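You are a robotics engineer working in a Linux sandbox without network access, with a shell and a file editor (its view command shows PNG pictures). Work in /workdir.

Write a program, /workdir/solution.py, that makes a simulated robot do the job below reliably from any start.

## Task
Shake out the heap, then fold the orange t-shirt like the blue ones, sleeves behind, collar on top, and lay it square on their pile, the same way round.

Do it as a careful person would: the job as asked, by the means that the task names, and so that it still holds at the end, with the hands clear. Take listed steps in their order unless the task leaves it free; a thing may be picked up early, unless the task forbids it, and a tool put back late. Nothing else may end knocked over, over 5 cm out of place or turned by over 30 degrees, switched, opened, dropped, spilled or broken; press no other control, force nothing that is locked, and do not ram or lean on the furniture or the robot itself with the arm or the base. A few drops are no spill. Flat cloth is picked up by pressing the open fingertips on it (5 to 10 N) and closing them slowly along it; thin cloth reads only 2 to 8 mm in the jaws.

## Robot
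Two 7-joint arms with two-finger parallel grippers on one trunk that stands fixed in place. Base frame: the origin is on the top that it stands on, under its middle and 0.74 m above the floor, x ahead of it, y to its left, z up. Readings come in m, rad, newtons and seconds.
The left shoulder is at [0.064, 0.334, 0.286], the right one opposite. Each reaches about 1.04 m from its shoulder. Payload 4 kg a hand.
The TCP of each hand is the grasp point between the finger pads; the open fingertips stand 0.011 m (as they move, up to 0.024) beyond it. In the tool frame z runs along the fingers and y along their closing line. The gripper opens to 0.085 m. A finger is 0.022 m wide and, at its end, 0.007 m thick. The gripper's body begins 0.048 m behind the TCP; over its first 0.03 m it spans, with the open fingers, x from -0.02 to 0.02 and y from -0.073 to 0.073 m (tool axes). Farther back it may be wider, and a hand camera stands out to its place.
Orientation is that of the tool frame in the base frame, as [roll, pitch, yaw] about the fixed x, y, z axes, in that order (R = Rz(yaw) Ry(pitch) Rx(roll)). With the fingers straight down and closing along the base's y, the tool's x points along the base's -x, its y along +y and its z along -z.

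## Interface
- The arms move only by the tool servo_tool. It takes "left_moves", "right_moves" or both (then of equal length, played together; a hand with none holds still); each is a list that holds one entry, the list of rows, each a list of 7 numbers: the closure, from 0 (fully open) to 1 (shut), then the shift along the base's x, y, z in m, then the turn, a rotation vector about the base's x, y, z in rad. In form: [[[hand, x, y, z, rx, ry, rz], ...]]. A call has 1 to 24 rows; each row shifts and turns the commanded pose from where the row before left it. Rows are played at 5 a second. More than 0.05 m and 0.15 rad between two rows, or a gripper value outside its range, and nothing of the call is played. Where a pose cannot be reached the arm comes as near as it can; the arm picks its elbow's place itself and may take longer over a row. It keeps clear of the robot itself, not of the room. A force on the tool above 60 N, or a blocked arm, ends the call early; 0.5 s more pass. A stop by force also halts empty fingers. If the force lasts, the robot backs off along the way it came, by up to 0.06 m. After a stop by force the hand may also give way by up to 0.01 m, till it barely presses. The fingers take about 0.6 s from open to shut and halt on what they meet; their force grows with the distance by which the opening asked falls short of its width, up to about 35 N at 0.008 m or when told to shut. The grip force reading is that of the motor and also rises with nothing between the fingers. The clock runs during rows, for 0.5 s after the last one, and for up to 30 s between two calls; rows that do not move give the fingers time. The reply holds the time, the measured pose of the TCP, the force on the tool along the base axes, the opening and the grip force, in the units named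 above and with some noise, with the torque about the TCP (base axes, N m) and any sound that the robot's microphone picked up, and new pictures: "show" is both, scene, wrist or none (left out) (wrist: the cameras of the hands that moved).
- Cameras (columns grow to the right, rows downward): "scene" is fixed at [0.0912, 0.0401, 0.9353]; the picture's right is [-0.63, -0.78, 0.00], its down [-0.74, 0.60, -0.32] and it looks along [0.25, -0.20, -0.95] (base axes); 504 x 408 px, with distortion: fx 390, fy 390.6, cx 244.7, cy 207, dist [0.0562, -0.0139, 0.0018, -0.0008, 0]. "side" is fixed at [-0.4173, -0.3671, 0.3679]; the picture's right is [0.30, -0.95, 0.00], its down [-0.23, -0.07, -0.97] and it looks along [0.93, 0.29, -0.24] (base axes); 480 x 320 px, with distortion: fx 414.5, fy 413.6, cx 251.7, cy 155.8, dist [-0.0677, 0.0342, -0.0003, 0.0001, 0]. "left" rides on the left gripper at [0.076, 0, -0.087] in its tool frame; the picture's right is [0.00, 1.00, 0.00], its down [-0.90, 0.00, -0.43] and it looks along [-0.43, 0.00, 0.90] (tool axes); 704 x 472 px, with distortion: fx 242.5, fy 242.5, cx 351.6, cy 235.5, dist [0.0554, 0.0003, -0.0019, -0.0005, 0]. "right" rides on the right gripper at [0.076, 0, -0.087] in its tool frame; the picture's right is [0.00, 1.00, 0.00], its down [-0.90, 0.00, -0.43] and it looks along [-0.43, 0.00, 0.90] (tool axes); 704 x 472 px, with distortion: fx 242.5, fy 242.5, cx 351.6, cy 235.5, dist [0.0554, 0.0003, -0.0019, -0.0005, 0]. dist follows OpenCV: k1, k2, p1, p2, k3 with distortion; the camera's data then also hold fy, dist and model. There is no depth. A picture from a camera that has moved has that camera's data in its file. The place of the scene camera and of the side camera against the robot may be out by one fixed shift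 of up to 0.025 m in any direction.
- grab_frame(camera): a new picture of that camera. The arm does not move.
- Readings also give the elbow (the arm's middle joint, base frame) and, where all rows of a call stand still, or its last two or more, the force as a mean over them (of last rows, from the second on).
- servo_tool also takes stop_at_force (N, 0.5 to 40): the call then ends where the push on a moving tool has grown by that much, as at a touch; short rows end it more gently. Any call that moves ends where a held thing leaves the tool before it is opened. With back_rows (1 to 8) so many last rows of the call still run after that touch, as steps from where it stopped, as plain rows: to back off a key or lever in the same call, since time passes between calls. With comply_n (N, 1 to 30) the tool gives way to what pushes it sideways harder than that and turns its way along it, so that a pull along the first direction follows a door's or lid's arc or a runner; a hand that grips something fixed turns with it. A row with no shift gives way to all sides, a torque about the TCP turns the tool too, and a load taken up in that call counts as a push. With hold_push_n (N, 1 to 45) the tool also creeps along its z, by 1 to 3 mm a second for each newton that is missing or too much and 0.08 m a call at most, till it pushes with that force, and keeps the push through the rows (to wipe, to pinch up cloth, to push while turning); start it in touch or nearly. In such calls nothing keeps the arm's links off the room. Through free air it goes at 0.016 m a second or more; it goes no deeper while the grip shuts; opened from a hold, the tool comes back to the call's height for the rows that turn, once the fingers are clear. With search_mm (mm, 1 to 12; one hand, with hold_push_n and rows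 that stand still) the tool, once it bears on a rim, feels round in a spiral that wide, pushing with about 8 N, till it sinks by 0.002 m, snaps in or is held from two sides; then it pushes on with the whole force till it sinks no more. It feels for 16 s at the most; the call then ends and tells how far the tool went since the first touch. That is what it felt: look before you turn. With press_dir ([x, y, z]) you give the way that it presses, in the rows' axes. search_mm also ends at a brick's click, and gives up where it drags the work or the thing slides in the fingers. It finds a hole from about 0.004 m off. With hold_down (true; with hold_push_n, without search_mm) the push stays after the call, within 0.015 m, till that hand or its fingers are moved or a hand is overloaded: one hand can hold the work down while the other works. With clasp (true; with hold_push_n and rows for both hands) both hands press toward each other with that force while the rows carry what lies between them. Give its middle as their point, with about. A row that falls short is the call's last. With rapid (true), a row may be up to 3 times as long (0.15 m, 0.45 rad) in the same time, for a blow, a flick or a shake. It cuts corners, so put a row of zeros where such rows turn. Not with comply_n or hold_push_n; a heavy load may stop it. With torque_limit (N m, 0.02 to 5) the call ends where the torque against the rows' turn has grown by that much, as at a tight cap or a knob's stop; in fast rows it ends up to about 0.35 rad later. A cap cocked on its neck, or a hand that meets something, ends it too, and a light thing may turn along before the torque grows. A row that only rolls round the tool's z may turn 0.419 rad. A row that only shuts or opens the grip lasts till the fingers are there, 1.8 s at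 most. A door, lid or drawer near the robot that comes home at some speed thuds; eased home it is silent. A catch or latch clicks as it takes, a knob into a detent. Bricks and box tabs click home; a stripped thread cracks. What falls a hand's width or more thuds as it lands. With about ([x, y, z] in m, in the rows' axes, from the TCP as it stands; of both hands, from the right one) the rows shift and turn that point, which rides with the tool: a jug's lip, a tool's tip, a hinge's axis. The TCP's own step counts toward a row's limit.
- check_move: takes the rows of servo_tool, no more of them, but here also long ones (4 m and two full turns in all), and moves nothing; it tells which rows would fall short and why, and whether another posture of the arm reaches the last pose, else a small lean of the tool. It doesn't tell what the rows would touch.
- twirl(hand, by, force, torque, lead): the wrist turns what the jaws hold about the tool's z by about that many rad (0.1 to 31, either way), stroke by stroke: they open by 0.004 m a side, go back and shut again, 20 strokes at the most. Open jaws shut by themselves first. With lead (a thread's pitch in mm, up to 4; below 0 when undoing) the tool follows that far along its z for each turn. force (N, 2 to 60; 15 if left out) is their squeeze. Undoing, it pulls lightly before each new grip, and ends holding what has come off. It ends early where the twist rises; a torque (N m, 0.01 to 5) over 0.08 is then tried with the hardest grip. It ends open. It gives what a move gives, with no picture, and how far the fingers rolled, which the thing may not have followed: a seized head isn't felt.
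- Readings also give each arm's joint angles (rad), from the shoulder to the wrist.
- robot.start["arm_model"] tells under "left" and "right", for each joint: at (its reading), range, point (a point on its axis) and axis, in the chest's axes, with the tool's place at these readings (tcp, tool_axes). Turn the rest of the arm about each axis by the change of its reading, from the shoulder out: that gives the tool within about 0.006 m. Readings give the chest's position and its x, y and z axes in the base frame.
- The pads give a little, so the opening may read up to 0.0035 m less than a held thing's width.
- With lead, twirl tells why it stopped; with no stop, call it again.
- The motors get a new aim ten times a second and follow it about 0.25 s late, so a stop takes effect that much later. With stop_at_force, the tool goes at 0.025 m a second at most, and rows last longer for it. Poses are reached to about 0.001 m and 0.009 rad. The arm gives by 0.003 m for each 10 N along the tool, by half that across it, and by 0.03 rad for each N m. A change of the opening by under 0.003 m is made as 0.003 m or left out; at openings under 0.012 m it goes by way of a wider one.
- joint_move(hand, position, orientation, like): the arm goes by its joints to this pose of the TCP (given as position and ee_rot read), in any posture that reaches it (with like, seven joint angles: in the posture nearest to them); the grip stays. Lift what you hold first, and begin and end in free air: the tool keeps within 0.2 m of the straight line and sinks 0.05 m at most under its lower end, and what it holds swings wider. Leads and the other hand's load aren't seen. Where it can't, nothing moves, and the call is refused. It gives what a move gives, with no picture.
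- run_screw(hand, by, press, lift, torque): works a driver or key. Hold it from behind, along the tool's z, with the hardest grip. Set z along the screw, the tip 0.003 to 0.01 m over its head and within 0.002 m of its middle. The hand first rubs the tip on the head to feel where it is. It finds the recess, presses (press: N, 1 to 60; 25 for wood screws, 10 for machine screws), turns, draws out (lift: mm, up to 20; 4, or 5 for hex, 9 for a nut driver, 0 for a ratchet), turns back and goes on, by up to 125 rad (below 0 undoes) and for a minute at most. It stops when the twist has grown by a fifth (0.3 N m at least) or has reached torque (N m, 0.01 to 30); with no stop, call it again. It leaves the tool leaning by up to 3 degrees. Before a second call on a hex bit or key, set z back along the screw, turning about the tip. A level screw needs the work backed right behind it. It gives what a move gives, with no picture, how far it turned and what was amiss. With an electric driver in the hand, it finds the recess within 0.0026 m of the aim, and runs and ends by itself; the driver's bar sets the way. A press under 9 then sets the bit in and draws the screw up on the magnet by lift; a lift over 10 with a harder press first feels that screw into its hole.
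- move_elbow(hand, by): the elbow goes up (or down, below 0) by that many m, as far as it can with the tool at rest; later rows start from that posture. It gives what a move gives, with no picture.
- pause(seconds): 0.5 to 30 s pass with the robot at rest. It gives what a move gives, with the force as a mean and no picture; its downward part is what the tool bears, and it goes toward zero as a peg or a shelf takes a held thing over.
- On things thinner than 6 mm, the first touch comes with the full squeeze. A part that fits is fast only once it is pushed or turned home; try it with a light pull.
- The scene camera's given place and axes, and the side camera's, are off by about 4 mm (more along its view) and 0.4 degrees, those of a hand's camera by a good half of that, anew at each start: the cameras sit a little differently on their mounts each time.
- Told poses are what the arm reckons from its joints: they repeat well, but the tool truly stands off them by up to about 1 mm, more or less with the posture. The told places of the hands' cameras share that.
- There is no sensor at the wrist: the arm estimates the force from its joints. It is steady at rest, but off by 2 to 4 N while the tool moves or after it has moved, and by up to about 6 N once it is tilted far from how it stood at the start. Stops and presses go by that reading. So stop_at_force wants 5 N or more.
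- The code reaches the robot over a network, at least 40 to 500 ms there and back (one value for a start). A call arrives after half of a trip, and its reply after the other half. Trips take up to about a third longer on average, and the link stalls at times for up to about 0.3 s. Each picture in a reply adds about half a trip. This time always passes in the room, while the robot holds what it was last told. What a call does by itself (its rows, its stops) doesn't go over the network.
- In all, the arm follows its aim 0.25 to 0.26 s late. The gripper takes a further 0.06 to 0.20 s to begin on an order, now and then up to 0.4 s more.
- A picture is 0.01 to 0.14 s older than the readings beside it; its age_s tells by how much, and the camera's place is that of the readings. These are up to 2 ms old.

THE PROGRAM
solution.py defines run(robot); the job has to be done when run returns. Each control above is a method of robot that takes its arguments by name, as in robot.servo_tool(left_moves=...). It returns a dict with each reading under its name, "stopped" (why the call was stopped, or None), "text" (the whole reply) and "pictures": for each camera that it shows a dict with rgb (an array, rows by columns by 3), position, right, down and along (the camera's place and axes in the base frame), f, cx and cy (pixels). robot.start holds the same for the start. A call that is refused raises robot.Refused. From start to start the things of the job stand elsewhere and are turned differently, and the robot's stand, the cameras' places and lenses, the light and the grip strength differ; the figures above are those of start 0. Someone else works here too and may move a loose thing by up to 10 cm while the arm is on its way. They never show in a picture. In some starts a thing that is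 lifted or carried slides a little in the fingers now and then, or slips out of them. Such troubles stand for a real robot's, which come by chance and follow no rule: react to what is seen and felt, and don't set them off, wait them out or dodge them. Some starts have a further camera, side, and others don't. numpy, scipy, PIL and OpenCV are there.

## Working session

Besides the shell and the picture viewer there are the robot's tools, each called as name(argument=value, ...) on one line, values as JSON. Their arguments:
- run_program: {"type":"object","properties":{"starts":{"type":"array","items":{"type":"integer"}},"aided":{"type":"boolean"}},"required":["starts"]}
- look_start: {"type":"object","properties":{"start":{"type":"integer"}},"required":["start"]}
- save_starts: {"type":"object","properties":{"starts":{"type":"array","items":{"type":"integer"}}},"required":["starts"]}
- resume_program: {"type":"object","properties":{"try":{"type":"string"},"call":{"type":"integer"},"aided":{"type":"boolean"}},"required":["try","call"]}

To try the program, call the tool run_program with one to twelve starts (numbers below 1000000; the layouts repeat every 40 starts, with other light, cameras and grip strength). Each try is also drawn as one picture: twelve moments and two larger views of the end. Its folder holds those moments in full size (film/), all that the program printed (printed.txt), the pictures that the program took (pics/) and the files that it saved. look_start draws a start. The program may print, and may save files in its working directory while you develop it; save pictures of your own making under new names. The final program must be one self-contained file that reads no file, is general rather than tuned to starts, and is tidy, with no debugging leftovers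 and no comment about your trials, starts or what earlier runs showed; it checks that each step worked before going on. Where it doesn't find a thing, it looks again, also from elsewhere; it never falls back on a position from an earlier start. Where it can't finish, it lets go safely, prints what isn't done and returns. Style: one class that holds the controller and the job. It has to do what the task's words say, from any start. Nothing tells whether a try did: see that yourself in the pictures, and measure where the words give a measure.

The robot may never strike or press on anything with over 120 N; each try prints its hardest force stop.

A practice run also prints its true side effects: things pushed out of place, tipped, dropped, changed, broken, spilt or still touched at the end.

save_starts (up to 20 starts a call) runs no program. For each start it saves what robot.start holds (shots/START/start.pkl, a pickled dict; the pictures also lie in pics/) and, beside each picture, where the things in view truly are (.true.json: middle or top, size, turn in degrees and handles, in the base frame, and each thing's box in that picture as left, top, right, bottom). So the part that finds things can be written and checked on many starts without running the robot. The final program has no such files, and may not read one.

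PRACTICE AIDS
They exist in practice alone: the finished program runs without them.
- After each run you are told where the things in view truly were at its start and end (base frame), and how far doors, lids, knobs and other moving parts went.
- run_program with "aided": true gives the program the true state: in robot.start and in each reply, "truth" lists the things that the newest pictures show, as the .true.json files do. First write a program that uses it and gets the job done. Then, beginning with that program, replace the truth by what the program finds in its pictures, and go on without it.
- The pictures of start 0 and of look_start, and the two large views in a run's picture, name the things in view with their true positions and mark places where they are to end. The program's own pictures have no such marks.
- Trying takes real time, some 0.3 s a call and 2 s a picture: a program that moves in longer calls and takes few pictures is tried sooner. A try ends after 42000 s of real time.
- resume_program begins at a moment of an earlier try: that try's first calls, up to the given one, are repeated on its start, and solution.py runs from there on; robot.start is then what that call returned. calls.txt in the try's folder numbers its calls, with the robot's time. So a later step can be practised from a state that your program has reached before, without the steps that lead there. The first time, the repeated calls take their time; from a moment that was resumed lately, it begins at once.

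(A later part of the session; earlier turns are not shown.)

```bash
cd /workdir; cat dev/p/4_plan.py dev/p/5_hand.py
```

```text
    # Planning

    def footing(self, points):
        """A penalty for fingertips at the table's edge, at the pile's edge or by the stand."""
        from_pile = self.pile_distance(points)
        return (excess(0.008 - lookup(self.edge_distance, points), 0.005)
                + excess(np.minimum(0.02 - from_pile, from_pile + 0.018), 0.002)
                + excess(0.07 - lookup(UPRIGHT_DISTANCE, points), 0.005))

    def clutter(self, points):
        """A penalty for cloth that would not lie on free table, a slight one if only just."""
        gaps = np.array([lookup(self.edge_distance, points), points[..., 0] + 0.04,
                         np.maximum(self.pile_distance(points), -0.05),
                         1.5 * (lookup(UPRIGHT_DISTANCE, points) - 0.058)])
        return (excess(0.018 - gaps, 0.012) + excess(0.11 - gaps, 0.09)).sum(0)

    @staticmethod
    def sweep(spot, grasps):
        """From the point of a pinch to the middle of the open jaws."""
        across = left_of(towards(grasps[..., YAW]))
        outward = np.sign(across @ towards(spot.out))[..., None] * across
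        return outward * spot.at_edge * spot.gap / 2

    def grasps(self, hand, spot):
        """Poses in which a hand can end a pinch, the best few either way round, and costs."""
        turn, tilt, shift, flip = np.array(list(itertools.product(
            np.linspace(-1, 1, 7) * (0.39 if spot.at_edge else 0.9), np.linspace(-0.48, 0.48, 9),
            np.arange(0, spot.leeway + 0.001, 0.013), (0, np.pi)))).T
        arm = heading(spot.point - SHOULDER[hand][XY])
        yaw = arm + wrap(spot.out + spot.at_edge * np.pi / 2 + turn + flip - arm)
        points = spot.point - shift[:, None] * towards(spot.out)
        lean = towards(yaw) * tilt[:, None]
        z = self.ground(points) + 0.0255 * np.cos(tilt) + 0.008 * abs(tilt) - 0.0012 * spot.at_edge
        poses = moved(np.zeros((len(yaw), 7)), points + 0.022 * lean, z, yaw, lean)
        middle, jaw = points + self.sweep(spot, poses), left_of(towards(yaw)) * spot.gap / 2
        costs = (self.strain(hand, poses) + 12 * tilt ** 2 + (shift / 0.012) ** 2
                 + (15 if spot.at_edge else 3) * turn ** 2
                 + self.footing(middle + jaw) + self.footing(middle - jaw)
                 + 200 * (self.ground(middle + jaw) != self.ground(middle - jaw)))
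        best = [np.argsort(np.where(flip == way, costs, np.inf))[:16] for way in (0, np.pi)]
        return [(poses[chosen], costs[chosen]) for chosen in best]

    def grasp_choices(self, spots):
        """The best grasps of the hands on their spots, for each way round of the hands."""
        options = [self.grasps(hand, spots[hand]) if hand in spots
                   else [(self.parked(hand)[None], np.zeros(1))] for hand in HANDS]
        for (left, left_costs), (right, right_costs) in itertools.product(*options):
            costs = left_costs[:, None] + right_costs + self.crowding(left, right)
            first, second = np.unravel_index(costs.argmin(), costs.shape)
            yield costs.min(), {"left": left[first], "right": right[second]}

    def plan(self, spots, choices, ways):
        """Choose hands and grasps for spots, and the best of some choices of what follows.

        `choices(hands)` lists costs and choices; `ways(spots, grasps, choice)` gives the
        hands' ways for one of them.
        """
        options = []
        for hands in itertools.permutations(HANDS, len(spots)):
            taken = dict(zip(hands, spots))
            options += [(cost + extra, taken, grasps, choice)
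                        for cost, grasps in self.grasp_choices(taken)
                        for extra, choice in choices(hands)]
        best = Plan(IMPOSSIBLE, None, None, None)
        for cost, taken, grasps, choice in sorted(options, key=lambda option: option[0])[:40]:
            if cost < best.cost - 0.5:
                cost += self.route(ways(taken, grasps, choice), grasps)[0]
                if cost < best.cost:
                    best = Plan(cost, taken, grasps, choice)
        return best

    def rate_lays(self, hold, hands):
        """Lays all over the table with rough costs: of the room, of later pinches, of the lay."""
        ends = GRID[::8, ::8][(self.edge_distance[::8, ::8] > 0.02) & (GRID[::8, ::8, 0] > 0.04)]
        index, angle, sides = (part.ravel() for part in np.meshgrid(
            np.arange(len(ends)), np.radians(np.arange(0, 360, 7.5)), np.arange(len(hold.sides))))
        side, room = np.array(hold.sides, float)[sides].T
        end, drag = ends[index], towards(angle)

        def at(x, y):
            return place(end, drag, np.c_[x * side, np.full(len(side), y)])

        def reach(level, places):
            cost = sum(lookup(self.ease[hand][level], places[hand]) for hand in places)
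            if level == 0:
                cost += sum(np.minimum(self.footing(point), 30) for point in places.values())
            return cost + (tangle(places["left"], places["right"]) if len(places) == 2 else 0)

        clutter = self.clutter(GRID)
        for half, front, rear, weight in hold.boxes:
            for x, y in itertools.product(np.linspace(-half, half, int(half / 0.025) + 2),
                                          np.linspace(front, rear, int((front - rear) / 0.05) + 2)):
                room += weight * lookup(clutter, at(x, y))
            keep = room < room.min() + 60
            end, drag, side, room = end[keep], drag[keep], side[keep], room[keep]
        for upright in UPRIGHTS:
            x, y = local(end, drag, upright).T
            room += excess(-np.max([abs(x) - hold.span / 2 - 0.01, y - 0.065, -y - hold.drop], 0), 0.006)
        later = sum(np.min([reach(0, dict(zip(order, (at(*pair.first), at(*pair.second)))))
                            for order in ORDERS[:2 - pair.handed]], 0) for pair in hold.pairs)
        effort = sum(reach(level, {hand: at(x * hold.span, -back)
                                   for hand, x in zip(hands, (-0.5, 0.5))}) / 2
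                     for level, back in ((2, hold.drop + 0.02), (1, hold.drop / 2), (0, 0)))
        return Lay(end, drag, side), room, later, effort

    def later_cost(self, hold, lay):
        """The cost of the pinches that follow a lay, if the shirt lands a little askew."""
        total = 0
        for drag in towards(heading(lay.drag) + np.array([-0.06, 0.06])):
            if hold == BY_THE_HEM:
                flat = Flat(lay.end + 0.02 * drag, -drag, 1)
                total += sum(min(50, cost) for cost in self.fold_costs(place(*flat[:2], RIM), flat))
                continue
            for pair in hold.pairs:
                points = np.array(pair[:2])
                outs = [pair.out] * 2 if pair.out else points - points.mean(0)
                points, outs = (place(0, drag, np.multiply(part, (lay.side, 1)))
                                for part in (points, outs))
                spots = [Spot(lay.end + point, heading(out), bool(pair.out), 0.045)
                         for point, out in zip(points, outs)]
                total += min(50, *(cost for order in ORDERS[:2 - pair.handed]
                                   for cost, _ in self.grasp_choices(dict(zip(order, spots)))))
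        return total / 2

    def lay_places(self, hold, hands):
        """The best few lays with their costs, the first hand holding the first point."""
        if (hold, hands) not in self.places:
            lays, room, later, effort = self.rate_lays(hold, hands)

            def unlike(index):
                return (norm(lays.end - lays.end[index], axis=1) + abs(lays.side - lays.side[index])
                        + 0.2 * norm(lays.drag - lays.drag[index], axis=1))

            rough, exact = room + later + effort, np.full(len(room), np.inf)
            for count in range(30):
                best = rough.argmin()
                if rough[best] > exact.min() + 12 - count:
                    break
                exact[best] = room[best] + effort[best] + self.later_cost(
                    hold, Lay(*(part[best] for part in lays)))
                rough[unlike(best) < 0.025 + 0.03 * (exact[best] < rough[best] + 6)] = np.inf
            self.places[hold, hands] = [
                (exact[index] - effort[index], Lay(*(part[index] for part in lays)))
                for index in np.argsort(exact)[:7] if np.isfinite(exact[index])]
        return self.places[hold, hands]

    @staticmethod
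    def hang_poses(spots, grasps, lay, span, splay, path):
        """Poses along a lay, whose path lists the distance back, the height and the pitch.

        The hands turn so that what they hold points outward, and ahead by `splay`; without
        it they turn with the line between them. A wrist near its stop gives up some of that.
        """
        back, z, pitch = np.array(path).T
        give = np.inf if len(spots) == 1 else 0.15 if splay is None else 0.8
        ways = {}
        for hand, x in zip(spots, (-lay.side, lay.side)):
            grasp = grasps[hand]
            points = place(lay.end, lay.drag, np.c_[np.full(len(back), x * span / 2), -back])
            if len(spots) == 2:
                line = SIDE[hand] * (grasp[XY] - grasps[OTHER[hand]][XY])
                turn = bearing(-x * SIDE[hand] * left_of(lay.drag)) - bearing(line)
            else:
                turn = np.diff(heading(np.array([grasp[XY], lay.end]) - SHOULDER[hand][XY]))[0]
            if splay is not None:
                out = heading(lay.drag) - x * (np.pi / 2 - splay)
                turn += np.clip(wrap(out - spots[hand].out - turn), -1.2, 1.2)
            arm = heading(points - SHOULDER[hand][XY])
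            yaw = grasp[YAW] + turn
            yaw += np.clip(np.clip(yaw - arm, 0.35 - YAW_RANGE, YAW_RANGE - 0.35) + arm - yaw,
                           -give, give)
            ways[hand] = moved(np.zeros((len(back), 7)), points, z, yaw, pitch[:, None] * lay.drag)
        return ways

    @staticmethod
    def carry(starts, goals):
        """Ways that lift what the hands hold and turn it about its middle to new poses."""
        shares, rises = np.array([(0, 0.12), (0.1, 0.5), (0.3, 0.85), (0.55, 1), (0.8, 1), (1, 1)]).T
        middles = np.array([np.mean([poses[hand][XY] for hand in goals], 0)
                            for poses in (starts, goals)])
        ways = {}
        for hand, goal in goals.items():
            start = starts[hand]
            arms = SIDE[hand] * (np.array([start[XY], goal[XY]]) - middles)
            arms = (np.interp(shares, (0, 1), norm(arms, axis=1))[:, None]
                    * towards(np.interp(shares, (0, 1), bearing(arms))))
            ways[hand] = moved(start + shares[:, None] * (goal - start),
                               middles[0] + shares[:, None] * (middles[1] - middles[0])
                               + SIDE[hand] * arms, start[Z] + rises * (goal[Z] - start[Z]))
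        return ways

    # Handling the cloth

    def approach(self, goals):
        """Bring hands over their goals, squaring the arms while the hands are still apart."""
        poses = {hand: self.parked(hand) for hand in HANDS}
        for hand, goal in goals.items():
            aside = (0, 0.05 * SIDE[hand] * (len(goals) - 1))
            poses[hand] = moved(goal, goal[XY] + aside, 0.19)
        self.travel(poses, fixed_end=False)
        for hand in goals:
            self.square_arm(hand)
        self.move({hand: [moved(goal, z=goal[Z] + 0.1)] for hand, goal in goals.items()})

    def touch_down(self, goals):
        """Lower open hands to their goals, or till they bear on something."""
        goals = dict(goals)
        while goals and self.play({hand: [goal] for hand, goal in goals.items()},
                                  step=0.02, stop_at_force=12):
            del goals[max(goals, key=lambda hand: self.reading[hand + "_force"][2])]

    def pinch(self, cloth, plan):
        """Press the open fingertips on the cloth and close them along it."""
        if plan.spots is None:
            raise Setback("the shirt lies out of reach")
        spots, grasps = dict(plan.spots), dict(plan.grasps)
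        for attempt in range(3):
            starts = {}
            for hand, spot in spots.items():
                grasp = grasps[hand]
                rise = (fingertip(spot.gap) + 0.002 - 0.0255) * np.cos(norm(grasp[LEAN]))
                starts[hand] = moved(grasp, grasp[XY] + self.sweep(spot, grasp), grasp[Z] + rise,
                                     gap=spot.gap)
            if attempt == 0:
                self.approach(starts)
                if not all(self.still_there(cloth, hand, spots[hand].point) for hand in spots):
                    if area(self.look(cloth.outline).mask ^ cloth.mask) > 0.25 * area(cloth.mask):
                        self.last = None
                        raise Setback("the shirt has been moved")
                    self.approach(starts)
            self.move({hand: [moved(start, z=start[Z] + 0.045)] for hand, start in starts.items()})
            self.last = None
            self.touch_down(starts)
            self.move({hand: self.closing(starts[hand], grasps[hand], self.at[hand][Z])
                       for hand in spots})
            spots = {hand: spot._replace(gap=spot.gap + 0.012)
                     for hand, spot in spots.items() if not self.holds(hand)}
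            if not spots:
                return
            self.move({hand: [moved(self.at[hand], z=self.at[hand][Z] + rise, gap=spot.gap)
                              for rise in (0.01, 0.02, 0.045)] for hand, spot in spots.items()})
            for hand, spot in spots.items():
                grasps[hand] = moved(grasps[hand], grasps[hand][XY] - 0.01 * towards(spot.out))
        raise Setback("the fingers found no cloth")

    @staticmethod
    def closing(start, grasp, z):
        """The way of a pinch. The hand rises as the closing fingers grow longer.

        It sways a little, because rows that only work the grip last much longer.
        """
        shares = np.array([0.2, 0.4, 0.6, 0.8, 1, 1, 1])
        way = start + shares[:, None] * (grasp - start)
        way[:5, XY] += 0.0008 * np.outer((-1, 1, -1, 1, -1), towards(grasp[YAW]))
        return moved(way, z=z + np.sqrt(shares) * (grasp[Z] - start[Z]))

    def release(self, aways, gap=0.036, loosen=0.0):
        """Open hands a little and draw them off the cloth, each by its own way.

        As they rise they close in by `loosen`, in case the hem lies taut round a finger of each.
        """
        steps = ((0.1, 0, 0.0015, 1 / 3), (0.2, 0, 0.003, 2 / 3), (0.3, 0, 0.0045, 1),
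                 (0.5, 0, 0.01, 1), (0.75, 0, 0.017, 1), (1, 0.3, 0.035, 1), (1, 1, 0.06, 1),
                 (1, 1, 0.1, 1))
        middle = np.mean([self.at[hand][XY] for hand in aways], 0)
        ways = {}
        for hand, away in aways.items():
            here = self.at[hand]
            inward = loosen * unit(middle - here[XY])
            ways[hand] = [moved(here, here[XY] + off * away + closer * inward, here[Z] + rise,
                                gap=opening * gap) for off, closer, rise, opening in steps]
        self.play(self.route(ways)[1])

    def smooth_out(self, hands, stroke):
        """Open hands and stroke out the creases that they have pinched."""
        steps = ((0, 0.001, 0.011), (0.02, 0.002, 0.022), (0.04, 0.002, 0.022), (0.33, 0.002, 0.022),
                 (0.66, 0.002, 0.022), (1, 0.004, 0.022), (1.2, 0.02, 0.03), (1.3, 0.06, 0.04),
                 (1.3, 0.1, 0.04))
        self.play(self.route({
            hand: [moved(self.at[hand], self.at[hand][XY] + share * stroke, self.at[hand][Z] + rise,
                         gap=gap) for share, rise, gap in steps] for hand in hands})[1])

    def follow(self, ways, step=0.047):
        """Take what the hands hold along their ways, and over the pile where they cross it."""
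        ways = subdivided(self.at, self.route(ways)[1], step, 0.14)
        for way in ways.values():
            floor = np.interp(self.pile_distance(way[:, XY]), (0.03, 0.065), (PILE_HEIGHT + 0.032, 0))
            way[:, Z] = np.maximum(way[:, Z], floor)
        self.move(ways)

    def stretch(self, limit):
        """Part the hands till the cloth between them is just taut. Returns their distance."""
        while True:
            line = self.at["left"][XY] - self.at["right"][XY]
            forces = np.subtract(self.reading["right_force"], self.reading["left_force"])
            slack = 3.5 - forces[XY] @ unit(line) / 2
            widen = min(0.012 if slack > 0 else slack / 600, limit - norm(line))
            if abs(widen) > 0.003:
                self.move({hand: [moved(here, here[XY] + SIDE[hand] * unit(line) * widen / 2)]
                           for hand, here in self.at.items()})
            if widen < 0.012:
                return norm(self.at["left"][XY] - self.at["right"][XY])

    def shake(self, hands):
        z = self.at[hands[0]][Z]
        top = np.clip(0.5, z, z + 0.05)
        self.move({hand: [moved(self.at[hand], z=height)
                          for height in (top, top - 0.11, top, top - 0.11, z)] for hand in hands},
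                  step=0.13)

    @staticmethod
    def drag_path(drop):
        return [(drop + 0.02, drop + 0.08, 0), (drop - 0.08, drop - 0.03, 0),
                (drop / 2 - 0.02, drop / 2 + 0.015, 0.1), (0.04, 0.06, 0.3), (0, 0.032, 0.3)]

    def plan_lay(self, hold, spots):
        def ways(spots, grasps, lay):
            down = self.hang_poses(spots, grasps, lay, hold.span, hold.splay,
                                   self.drag_path(hold.drop))
            up = self.carry(grasps, {hand: way[0] for hand, way in down.items()})
            return {hand: np.vstack([up[hand][1::2], down[hand][1:]]) for hand in spots}

        def choices(hands):
            return [(cost + 6 * sum(laid.lay is lay for laid in self.lays), lay)
                    for cost, lay in self.lay_places(hold, hands)]

        return self.plan(spots, choices, ways)

    def lay(self, cloth, hold, plan):
        """Pick the shirt up, shake it out and drag it down. Returns it as it then lies."""
        self.lays.append(Laid(hold, plan.choice))
        self.missed += [spot.point for spot in plan.spots.values()]
        self.pinch(cloth, plan)
        self.missed.clear()
        hands, lay, path = list(plan.spots), plan.choice, self.drag_path(hold.drop)
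        span = min(norm(self.at[hands[0]][XY] - self.at[hands[-1]][XY]), hold.span)
        hung = self.hang_poses(plan.spots, plan.grasps, lay, span, hold.splay, path)
        self.follow(self.carry(self.at, {hand: way[0] for hand, way in hung.items()}))
        self.raise_elbows()
        if len(hands) == 2:
            span = self.stretch(hold.span)
        self.shake(hands)
        down = self.hang_poses(plan.spots, plan.grasps, lay, span, hold.splay, path[1:])
        inward = {hand: 0.005 * unit(lay.end - way[-1, XY]) for hand, way in down.items()}
        for hand in hands:
            down[hand][-1, XY] += inward[hand]
        self.follow(down)
        self.release({hand: 0.014 * lay.drag + 1.5 * inward[hand] for hand in hands},
                     loosen=0.02 * (span > 0.2))
        self.last = self.lays[-1]
        return self.look(place(lay.end, lay.drag, [
            (x, y) for x in (-hold.span / 2, hold.span / 2) for y in (0.02, -hold.drop)]))

    def let_go(self, lay_out=True):
        """Bring down whatever the hands still hold, and open them."""
        hands = [hand for hand in HANDS if self.holds(hand)]
        empty = [hand for hand in HANDS if hand not in hands]
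        if empty:
            self.play({hand: [moved(self.at[hand], z=self.at[hand][Z] + rise, gap=0.05)
                              for rise in (0.01, 0.02, 0.05)] for hand in empty})
        if hands:
            if lay_out and len(hands) == 1 and self.at[hands[0]][Z] > 0.09:
                self.attempt(self.drag_down, hands[0])
            places = np.array([self.at[hand][XY] for hand in hands])
            z = 0.04 + PILE_HEIGHT * (self.pile_distance(places).min() < 0.04)
            self.play(self.route({hand: [moved(self.at[hand], z=z, lean=(0, 0))]
                                  for hand in hands})[1])
            self.release(dict.fromkeys(hands, np.zeros(2)), gap=0.06)

    def drag_down(self, hand):
        """Lay the shirt that hangs from one hand out on free table."""
        self.travel({OTHER[hand]: self.parked(OTHER[hand])})
        lay = self.lay_places(BY_ONE_TIP, (hand,))[0][1]
        way = self.hang_poses({hand: None}, self.at, lay, 0, None,
                              self.drag_path(BY_ONE_TIP.drop))[hand]
        self.follow({hand: np.vstack([self.carry(self.at, {hand: way[0]})[hand], way[1:]])})
        self.centre = lay.end - 0.2 * lay.drag
```

```bash
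cd /workdir; cat dev/p/2_motion.py
```

```text
class ShirtFolder:
    """Drives both arms through the job."""

    def __init__(self, robot):
        self.robot = robot
        self.reading = robot.start
        self.at = {hand: self.measured(hand) for hand in HANDS}
        self.tint = {}
        self.edge_distance = np.zeros(GRID.shape[:2])
        self.ease = None
        self.pile = None
        self.places = {}
        self.shapes = self.folded_shapes()
        self.centre = None
        self.lays = []
        self.last = None
        self.missed = []
        self.setbacks = 0
        self.random = np.random.default_rng(0)

    # The model of the arms

    @staticmethod
    def limbs(hand, poses):
        """The centres of the balls that cover an arm with its elbow up."""
        lean, yaw = poses[..., LEAN], poses[..., YAW]
        tilt = norm(lean, axis=-1, keepdims=True)
        up = np.concatenate([lean * np.sinc(tilt / np.pi), np.cos(tilt)], -1)
        out = np.stack([np.cos(yaw), np.sin(yaw), 0 * yaw], -1)
        out -= (out * up).sum(-1, keepdims=True) / (1 + up[..., 2:]) * (up + [0, 0, 1])
        axes = np.stack([out, np.cross(up, out), up], -2)
        wrist = poses[..., XYZ] + HAND * up
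        reach = norm(wrist - SHOULDER[hand], axis=-1, keepdims=True)
        ray = (wrist - SHOULDER[hand]) / reach
        along = np.minimum((UPPER_ARM ** 2 - FOREARM ** 2 + reach ** 2) / (2 * reach), UPPER_ARM)
        elbow = (SHOULDER[hand] + ray * along
                 + unit([0, 0, 1] - ray * ray[..., 2:]) * np.sqrt(UPPER_ARM ** 2 - along ** 2))
        arm = ([wrist + (elbow - wrist) * share for share in (0.25, 0.5, 0.75, 1)]
               + [elbow + (SHOULDER[hand] - elbow) * share for share in (0.2, 0.4, 0.6, 0.8)])
        return np.concatenate([poses[..., None, XYZ] + HAND_BALLS[:, :3] @ axes,
                               np.stack(arm, -2)], -2)

    def strain(self, hand, poses):
        """How near each pose brings an arm to its limits, the stand or the room around."""
        balls = self.limbs(hand, poses)
        tip, wrist, elbow = balls[:, 0], balls[:, 7], balls[:, -5]
        reach = norm(wrist - SHOULDER[hand], axis=1)
        bend = np.arccos(np.clip((unit(wrist - elbow) * unit(tip - wrist)).sum(1), -1, 1))
        arm = wrist[:, XY] - SHOULDER[hand][XY]
        forearm = (wrist - elbow)[:, XY] - poses[:, LEAN] * (wrist - elbow)[:, Z, None]
        twist = poses[:, YAW] - heading(arm) - wrap(heading(forearm) - heading(arm))
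        gaps = (cdist(balls.reshape(-1, 3), STAND[:, :3]).reshape(len(poses), -1, len(STAND))
                - ARM_RADII[:, None] - STAND[:, 3])
        own = (norm(balls[:, :4, None] - balls[:, None, IN_UPPER_ARM], axis=-1)
               - ARM_RADII[:4, None] - ARM_RADII[IN_UPPER_ARM])
        gap = np.min([gaps[:, IN_HAND].min((1, 2)), gaps[:, :, :len(POST)].min((1, 2)),
                      own.min((1, 2)), (balls[:, 3:, 2] - ARM_RADII[3:]).min(1)], 0)
        in_plan = balls[:, IN_HAND, XY]
        astray = ARM_RADII[IN_HAND] + np.minimum(
            -lookup(self.edge_distance, in_plan) - 0.035,
            norm(in_plan - SHOULDER[hand][XY], axis=-1) - 0.46)
        return (excess(0.265 - reach, 0.006) + excess(reach - 0.7, 0.008)
                + excess(bend - 1.9, 0.04) + excess(abs(twist) - YAW_RANGE, 0.1)
                + excess(0.17 - norm(arm, axis=1), 0.02) + excess(abs(heading(arm)) - 1.7, 0.1)
                + excess(0.028 - gap, 0.007) + excess(0.012 - gap, 0.0007)
                + excess(astray.max(1), 0.007))

    def crowding(self, left, right):
        """How near the arms come to each other, for each pair of their poses."""
        distances = cdist(self.limbs("left", left).reshape(-1, 3),
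                          self.limbs("right", right).reshape(-1, 3))
        gap = (distances.reshape(len(left), len(ARM_RADII), len(right), -1)
               - ARM_RADII[:, None, None] - ARM_RADII).min((1, 3))
        crossing = np.minimum(tangle(left[:, None, XY], right[:, XY]), 12)
        return excess(0.035 - gap, 0.008) + excess(0.012 - gap, 0.0007) + crossing

    def ease_map(self, hand):
        """The least strain of a hand over the table, coarsely, at three heights."""
        places = GRID[::10, ::10].reshape(-1, 2)
        outward = unit(places - SHOULDER[hand][XY])
        poses = np.zeros((len(places), 7))
        maps = []
        for z in (0.03, 0.22, 0.42):
            costs = [3 * tilt ** 2 + self.strain(hand, moved(
                poses, places, z, heading(outward) + turn, outward * tilt))
                for tilt in np.arange(-0.8, 0.7, 0.16) for turn in (-1.5, 1.5)]
            coarse = np.minimum(np.min(costs, 0), 30).reshape(GRID[::10, ::10].shape[:2])
            maps.append(ndimage.map_coordinates(
                coarse, np.indices(GRID.shape[:2]) / 10, order=1, mode="nearest"))
        return maps

    # Moving

    def measured(self, hand):
        place_now = np.array(self.reading[hand + "_position"], float)
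        turn = Rotation.from_euler("xyz", self.reading[hand + "_ee_rot"])
        up = -turn.apply([0, 0, 1])
        lean = unit(up[XY]) * np.arccos(np.clip(up[Z], -1, 1))
        yaw = heading((Rotation.from_rotvec(np.r_[-left_of(lean), 0]) * turn).apply([1, 0, 0]))
        rough = (heading(place_now + HAND * up - SHOULDER[hand])
                 - SIDE[hand] * self.reading[hand + "_joint angles"][6])
        gap = 0.0 if self.reading[hand + "_grip_width"] < 0.012 else OPEN
        return pose(place_now[XY], place_now[Z], rough + wrap(yaw - rough), lean, gap)

    def holds(self, hand):
        return self.at[hand][GAP] == 0 and self.reading[hand + "_grip_width"] > HELD

    def route(self, ways, start=None, fixed_end=False):
        """Lean the hands along their ways so that the arms reach and keep clear.

        The leans given in the ways are wishes. Returns the cost and the new ways.
        """
        start = start or self.at
        ways = subdivided(start, ways, 0.14, 0.8)
        count = len(next(iter(ways.values())))
        options, costs = {}, {}
        for hand in HANDS:
            options[hand], costs[hand] = [start[hand][None]], [np.zeros(1)]
            for index in range(count):
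                wish = ways[hand][index] if hand in ways else start[hand]
                if hand not in ways or (fixed_end and index == count - 1):
                    poses = wish[None]
                else:
                    poses = moved(np.tile(wish, (len(LEANS), 1)), lean=LEANS + wish[LEAN])
                cost = self.strain(hand, poses) + 3 * ((poses - wish) ** 2).sum(1)
                best = np.argsort(cost)[:14]
                options[hand].append(poses[best])
                costs[hand].append(cost[best])
        total, links = np.zeros(1), []
        for index in range(1, count + 1):
            left, right = (8 * cdist(options[hand][index][:, LEAN],
                                     options[hand][index - 1][:, LEAN]) ** 2 for hand in HANDS)
            steps = left[:, None, :, None] + right[None, :, None, :]
            steps = steps.reshape(-1, len(total)) + total
            here = (self.crowding(options["left"][index], options["right"][index])
                    + costs["left"][index][:, None] + costs["right"][index])
            links.append(steps.argmin(1))
            total = steps.min(1) + here.ravel()
        state, chosen = total.argmin(), {hand: [] for hand in HANDS}
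        for index in range(count, 0, -1):
            for hand, pick in zip(HANDS, divmod(state, len(options["right"][index]))):
                chosen[hand].insert(0, options[hand][index][pick])
            state = links[index - 1][state]
        return total.min() / np.sqrt(count), {hand: np.array(chosen[hand]) for hand in ways}

    def play(self, ways, step=0.047, **options):
        """Move hands through lists of poses. Returns why they did not arrive, if so.

        A call ends at a row that falls short; the rest is played from where the hands are.
        """
        if step > 0.05:
            options["rapid"] = True
        patience, left_over = 5, True
        while left_over:
            ways = subdivided(self.at, ways, step, 0.42 if step > 0.05 else 0.14)
            moves = {}
            for hand, way in ways.items():
                part = np.vstack([self.at[hand], way[:24]])
                turns = (rotation(part[1:]) * rotation(part[:-1]).inv()).as_rotvec()
                rows = np.c_[np.clip(1 - part[1:, GAP] / OPEN, 0, 1),
                             np.diff(part[:, XYZ], axis=0), turns]
                moves[hand + "_moves"] = [rows.tolist()]
            self.reading = self.robot.servo_tool(**moves, **options)
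            short = re.search(r"out of reach.*?row (\d+)", self.reading["text"])
            done = int(short[1]) if short else len(rows)
            aims = {hand: way[done - 1] for hand, way in ways.items()}
            self.at.update(aims)
            self.take_stock(bool(short or self.reading["stopped"]))
            if self.reading["stopped"]:
                return self.reading["stopped"]
            ways = {hand: way[done:] for hand, way in ways.items()}
            left_over = len(next(iter(ways.values())))
            if short:
                patience -= 1
                miss = max(norm(self.at[hand][XYZ] - aims[hand][XYZ]) for hand in ways)
                if not patience or miss > (0.04 if left_over else 0.012):
                    return "an arm cannot go that way"
                self.raise_elbows()
        return None

    def take_stock(self, cut_short=False):
        """Adopt the measured poses, except where the commanded one is only loaded."""
        for hand, aim in self.at.items():
            now = self.measured(hand)
            loaded = aim[GAP] == 0 or aim[Z] < 0.075
            if cut_short or not loaded or norm(now[XYZ] - aim[XYZ]) > 0.009:
                self.at[hand] = moved(now, gap=aim[GAP])

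    def move(self, ways, **options):
        """Play ways that have to run to their end and must not lose what is held."""
        holding = [hand for hand in ways if self.holds(hand) and ways[hand][-1][GAP] == 0]
        stopped = self.play(ways, **options)
        if stopped:
            raise Setback(stopped)
        if not all(self.holds(hand) for hand in holding):
            raise Setback("the shirt slipped from the fingers")

    def arc(self, hand, goal, turning, tuck, height, leader):
        """A way round the shoulder, drawn in to `tuck`, after the leader's if there is one."""
        ends = np.array([self.at[hand], goal])
        arms = ends[:, XY] - SHOULDER[hand][XY]
        shares = np.linspace(0, 1, 7)
        if leader:
            shares = np.clip(np.linspace(0, 1.6, 10) - 0.6 * (hand != leader), 0, 1)
        radii = np.interp(shares, (0, 1), norm(arms, axis=1))
        radii -= np.maximum(radii - tuck, 0) * np.interp(shares, (0, 0.3, 0.7, 1), (0, 1, 1, 0))
        angles = np.interp(shares, (0, 1), heading(arms))
        way = ends[0] + shares[:, None] * (goal - ends[0])
        return np.vstack([moved(
            way, SHOULDER[hand][XY] + radii[:, None] * towards(angles), np.maximum(way[:, Z], height),
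            angles + np.interp(shares, turning, ends[:, YAW] - heading(arms)), gap=goal[GAP]), goal])

    def hazard(self, ways):
        """How near the arms come to each other on their ways if one lags a little."""
        ways = subdivided(self.at, ways, 0.045, 0.3)
        count = len(next(iter(ways.values())))
        left, right = (ways.get(hand, np.tile(self.at[hand], (count, 1))) for hand in HANDS)
        return np.tril(np.triu(self.crowding(left, right), -2), 2).max()

    def travel(self, goals, fixed_end=True):
        """Bring empty hands to poses by the least strained of some arcs, or by the next best."""
        arcs = list(itertools.product(((0, 1), (0, 0.4), (0.6, 1)), (1.0, 0.33), (0.17, 0.33),
                                      (None, *goals) if len(goals) == 2 else (None,)))
        for _ in range(3):
            self.raise_elbows()
            plans = []
            for arc in arcs:
                cost, ways = self.route({hand: self.arc(hand, goal, *arc)
                                         for hand, goal in goals.items()}, fixed_end=fixed_end)
                plans.append((cost + self.hazard(ways) + 0.1 * len(plans), arc, ways))
                if min(plan[0] for plan in plans) < 2 + 0.5 * len(plans):
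                    break
            _, arc, ways = min(plans, key=lambda plan: plan[0])
            stopped = self.play(ways, step=0.11)
            if not stopped:
                return
            arcs.remove(arc)
        raise Setback(stopped)

    def raise_elbows(self):
        """Undo the drift of the elbows from their upright planes, with the hands at rest.

        An upper arm that has rolled far would flip over, so it is unwound instead.
        """
        for hand in HANDS:
            if norm(self.limbs(hand, self.at[hand])[-5] - self.reading[hand + "_elbow"]) < 0.06:
                continue
            if abs(self.reading[hand + "_joint angles"][2]) < 1.2:
                try:
                    self.reading = self.robot.move_elbow(hand=hand, by=0.2)
                except self.robot.Refused:
                    continue
                self.take_stock()
            elif self.at[hand][Z] > 0.15 and not all(map(self.holds, HANDS)):
                self.square_arm(hand)

    def square_arm(self, hand):
        """Unwind the joints of an arm, in free air, to the posture that the model assumes."""
        if abs(self.reading[hand + "_joint angles"][2]) < 0.3:
            return
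        here = self.at[hand]
        balls = self.limbs(hand, here) - SHOULDER[hand]
        arm = heading(balls[7])
        here = moved(here, yaw=np.clip(here[YAW], arm - 2.8, arm + 2.8))
        upper, fore, tool = (np.arctan2(link[XY] @ towards(arm), link[Z]) for link in
                             (balls[-5], balls[7] - balls[-5], balls[0] - balls[7]))
        like = [-SIDE[hand] * arm, upper, 0, wrap(fore - upper), 0, wrap(tool - fore),
                SIDE[hand] * (arm - here[YAW])]
        try:
            self.reading = self.robot.joint_move(
                hand=hand, position=here[XYZ].tolist(), like=[float(q) for q in like],
                orientation=rotation(here).as_euler("xyz").tolist())
        except self.robot.Refused:
            return
        self.take_stock()

    @staticmethod
    def parked(hand):
        return pose((0.36, 0.5 * SIDE[hand]), 0.33)
```

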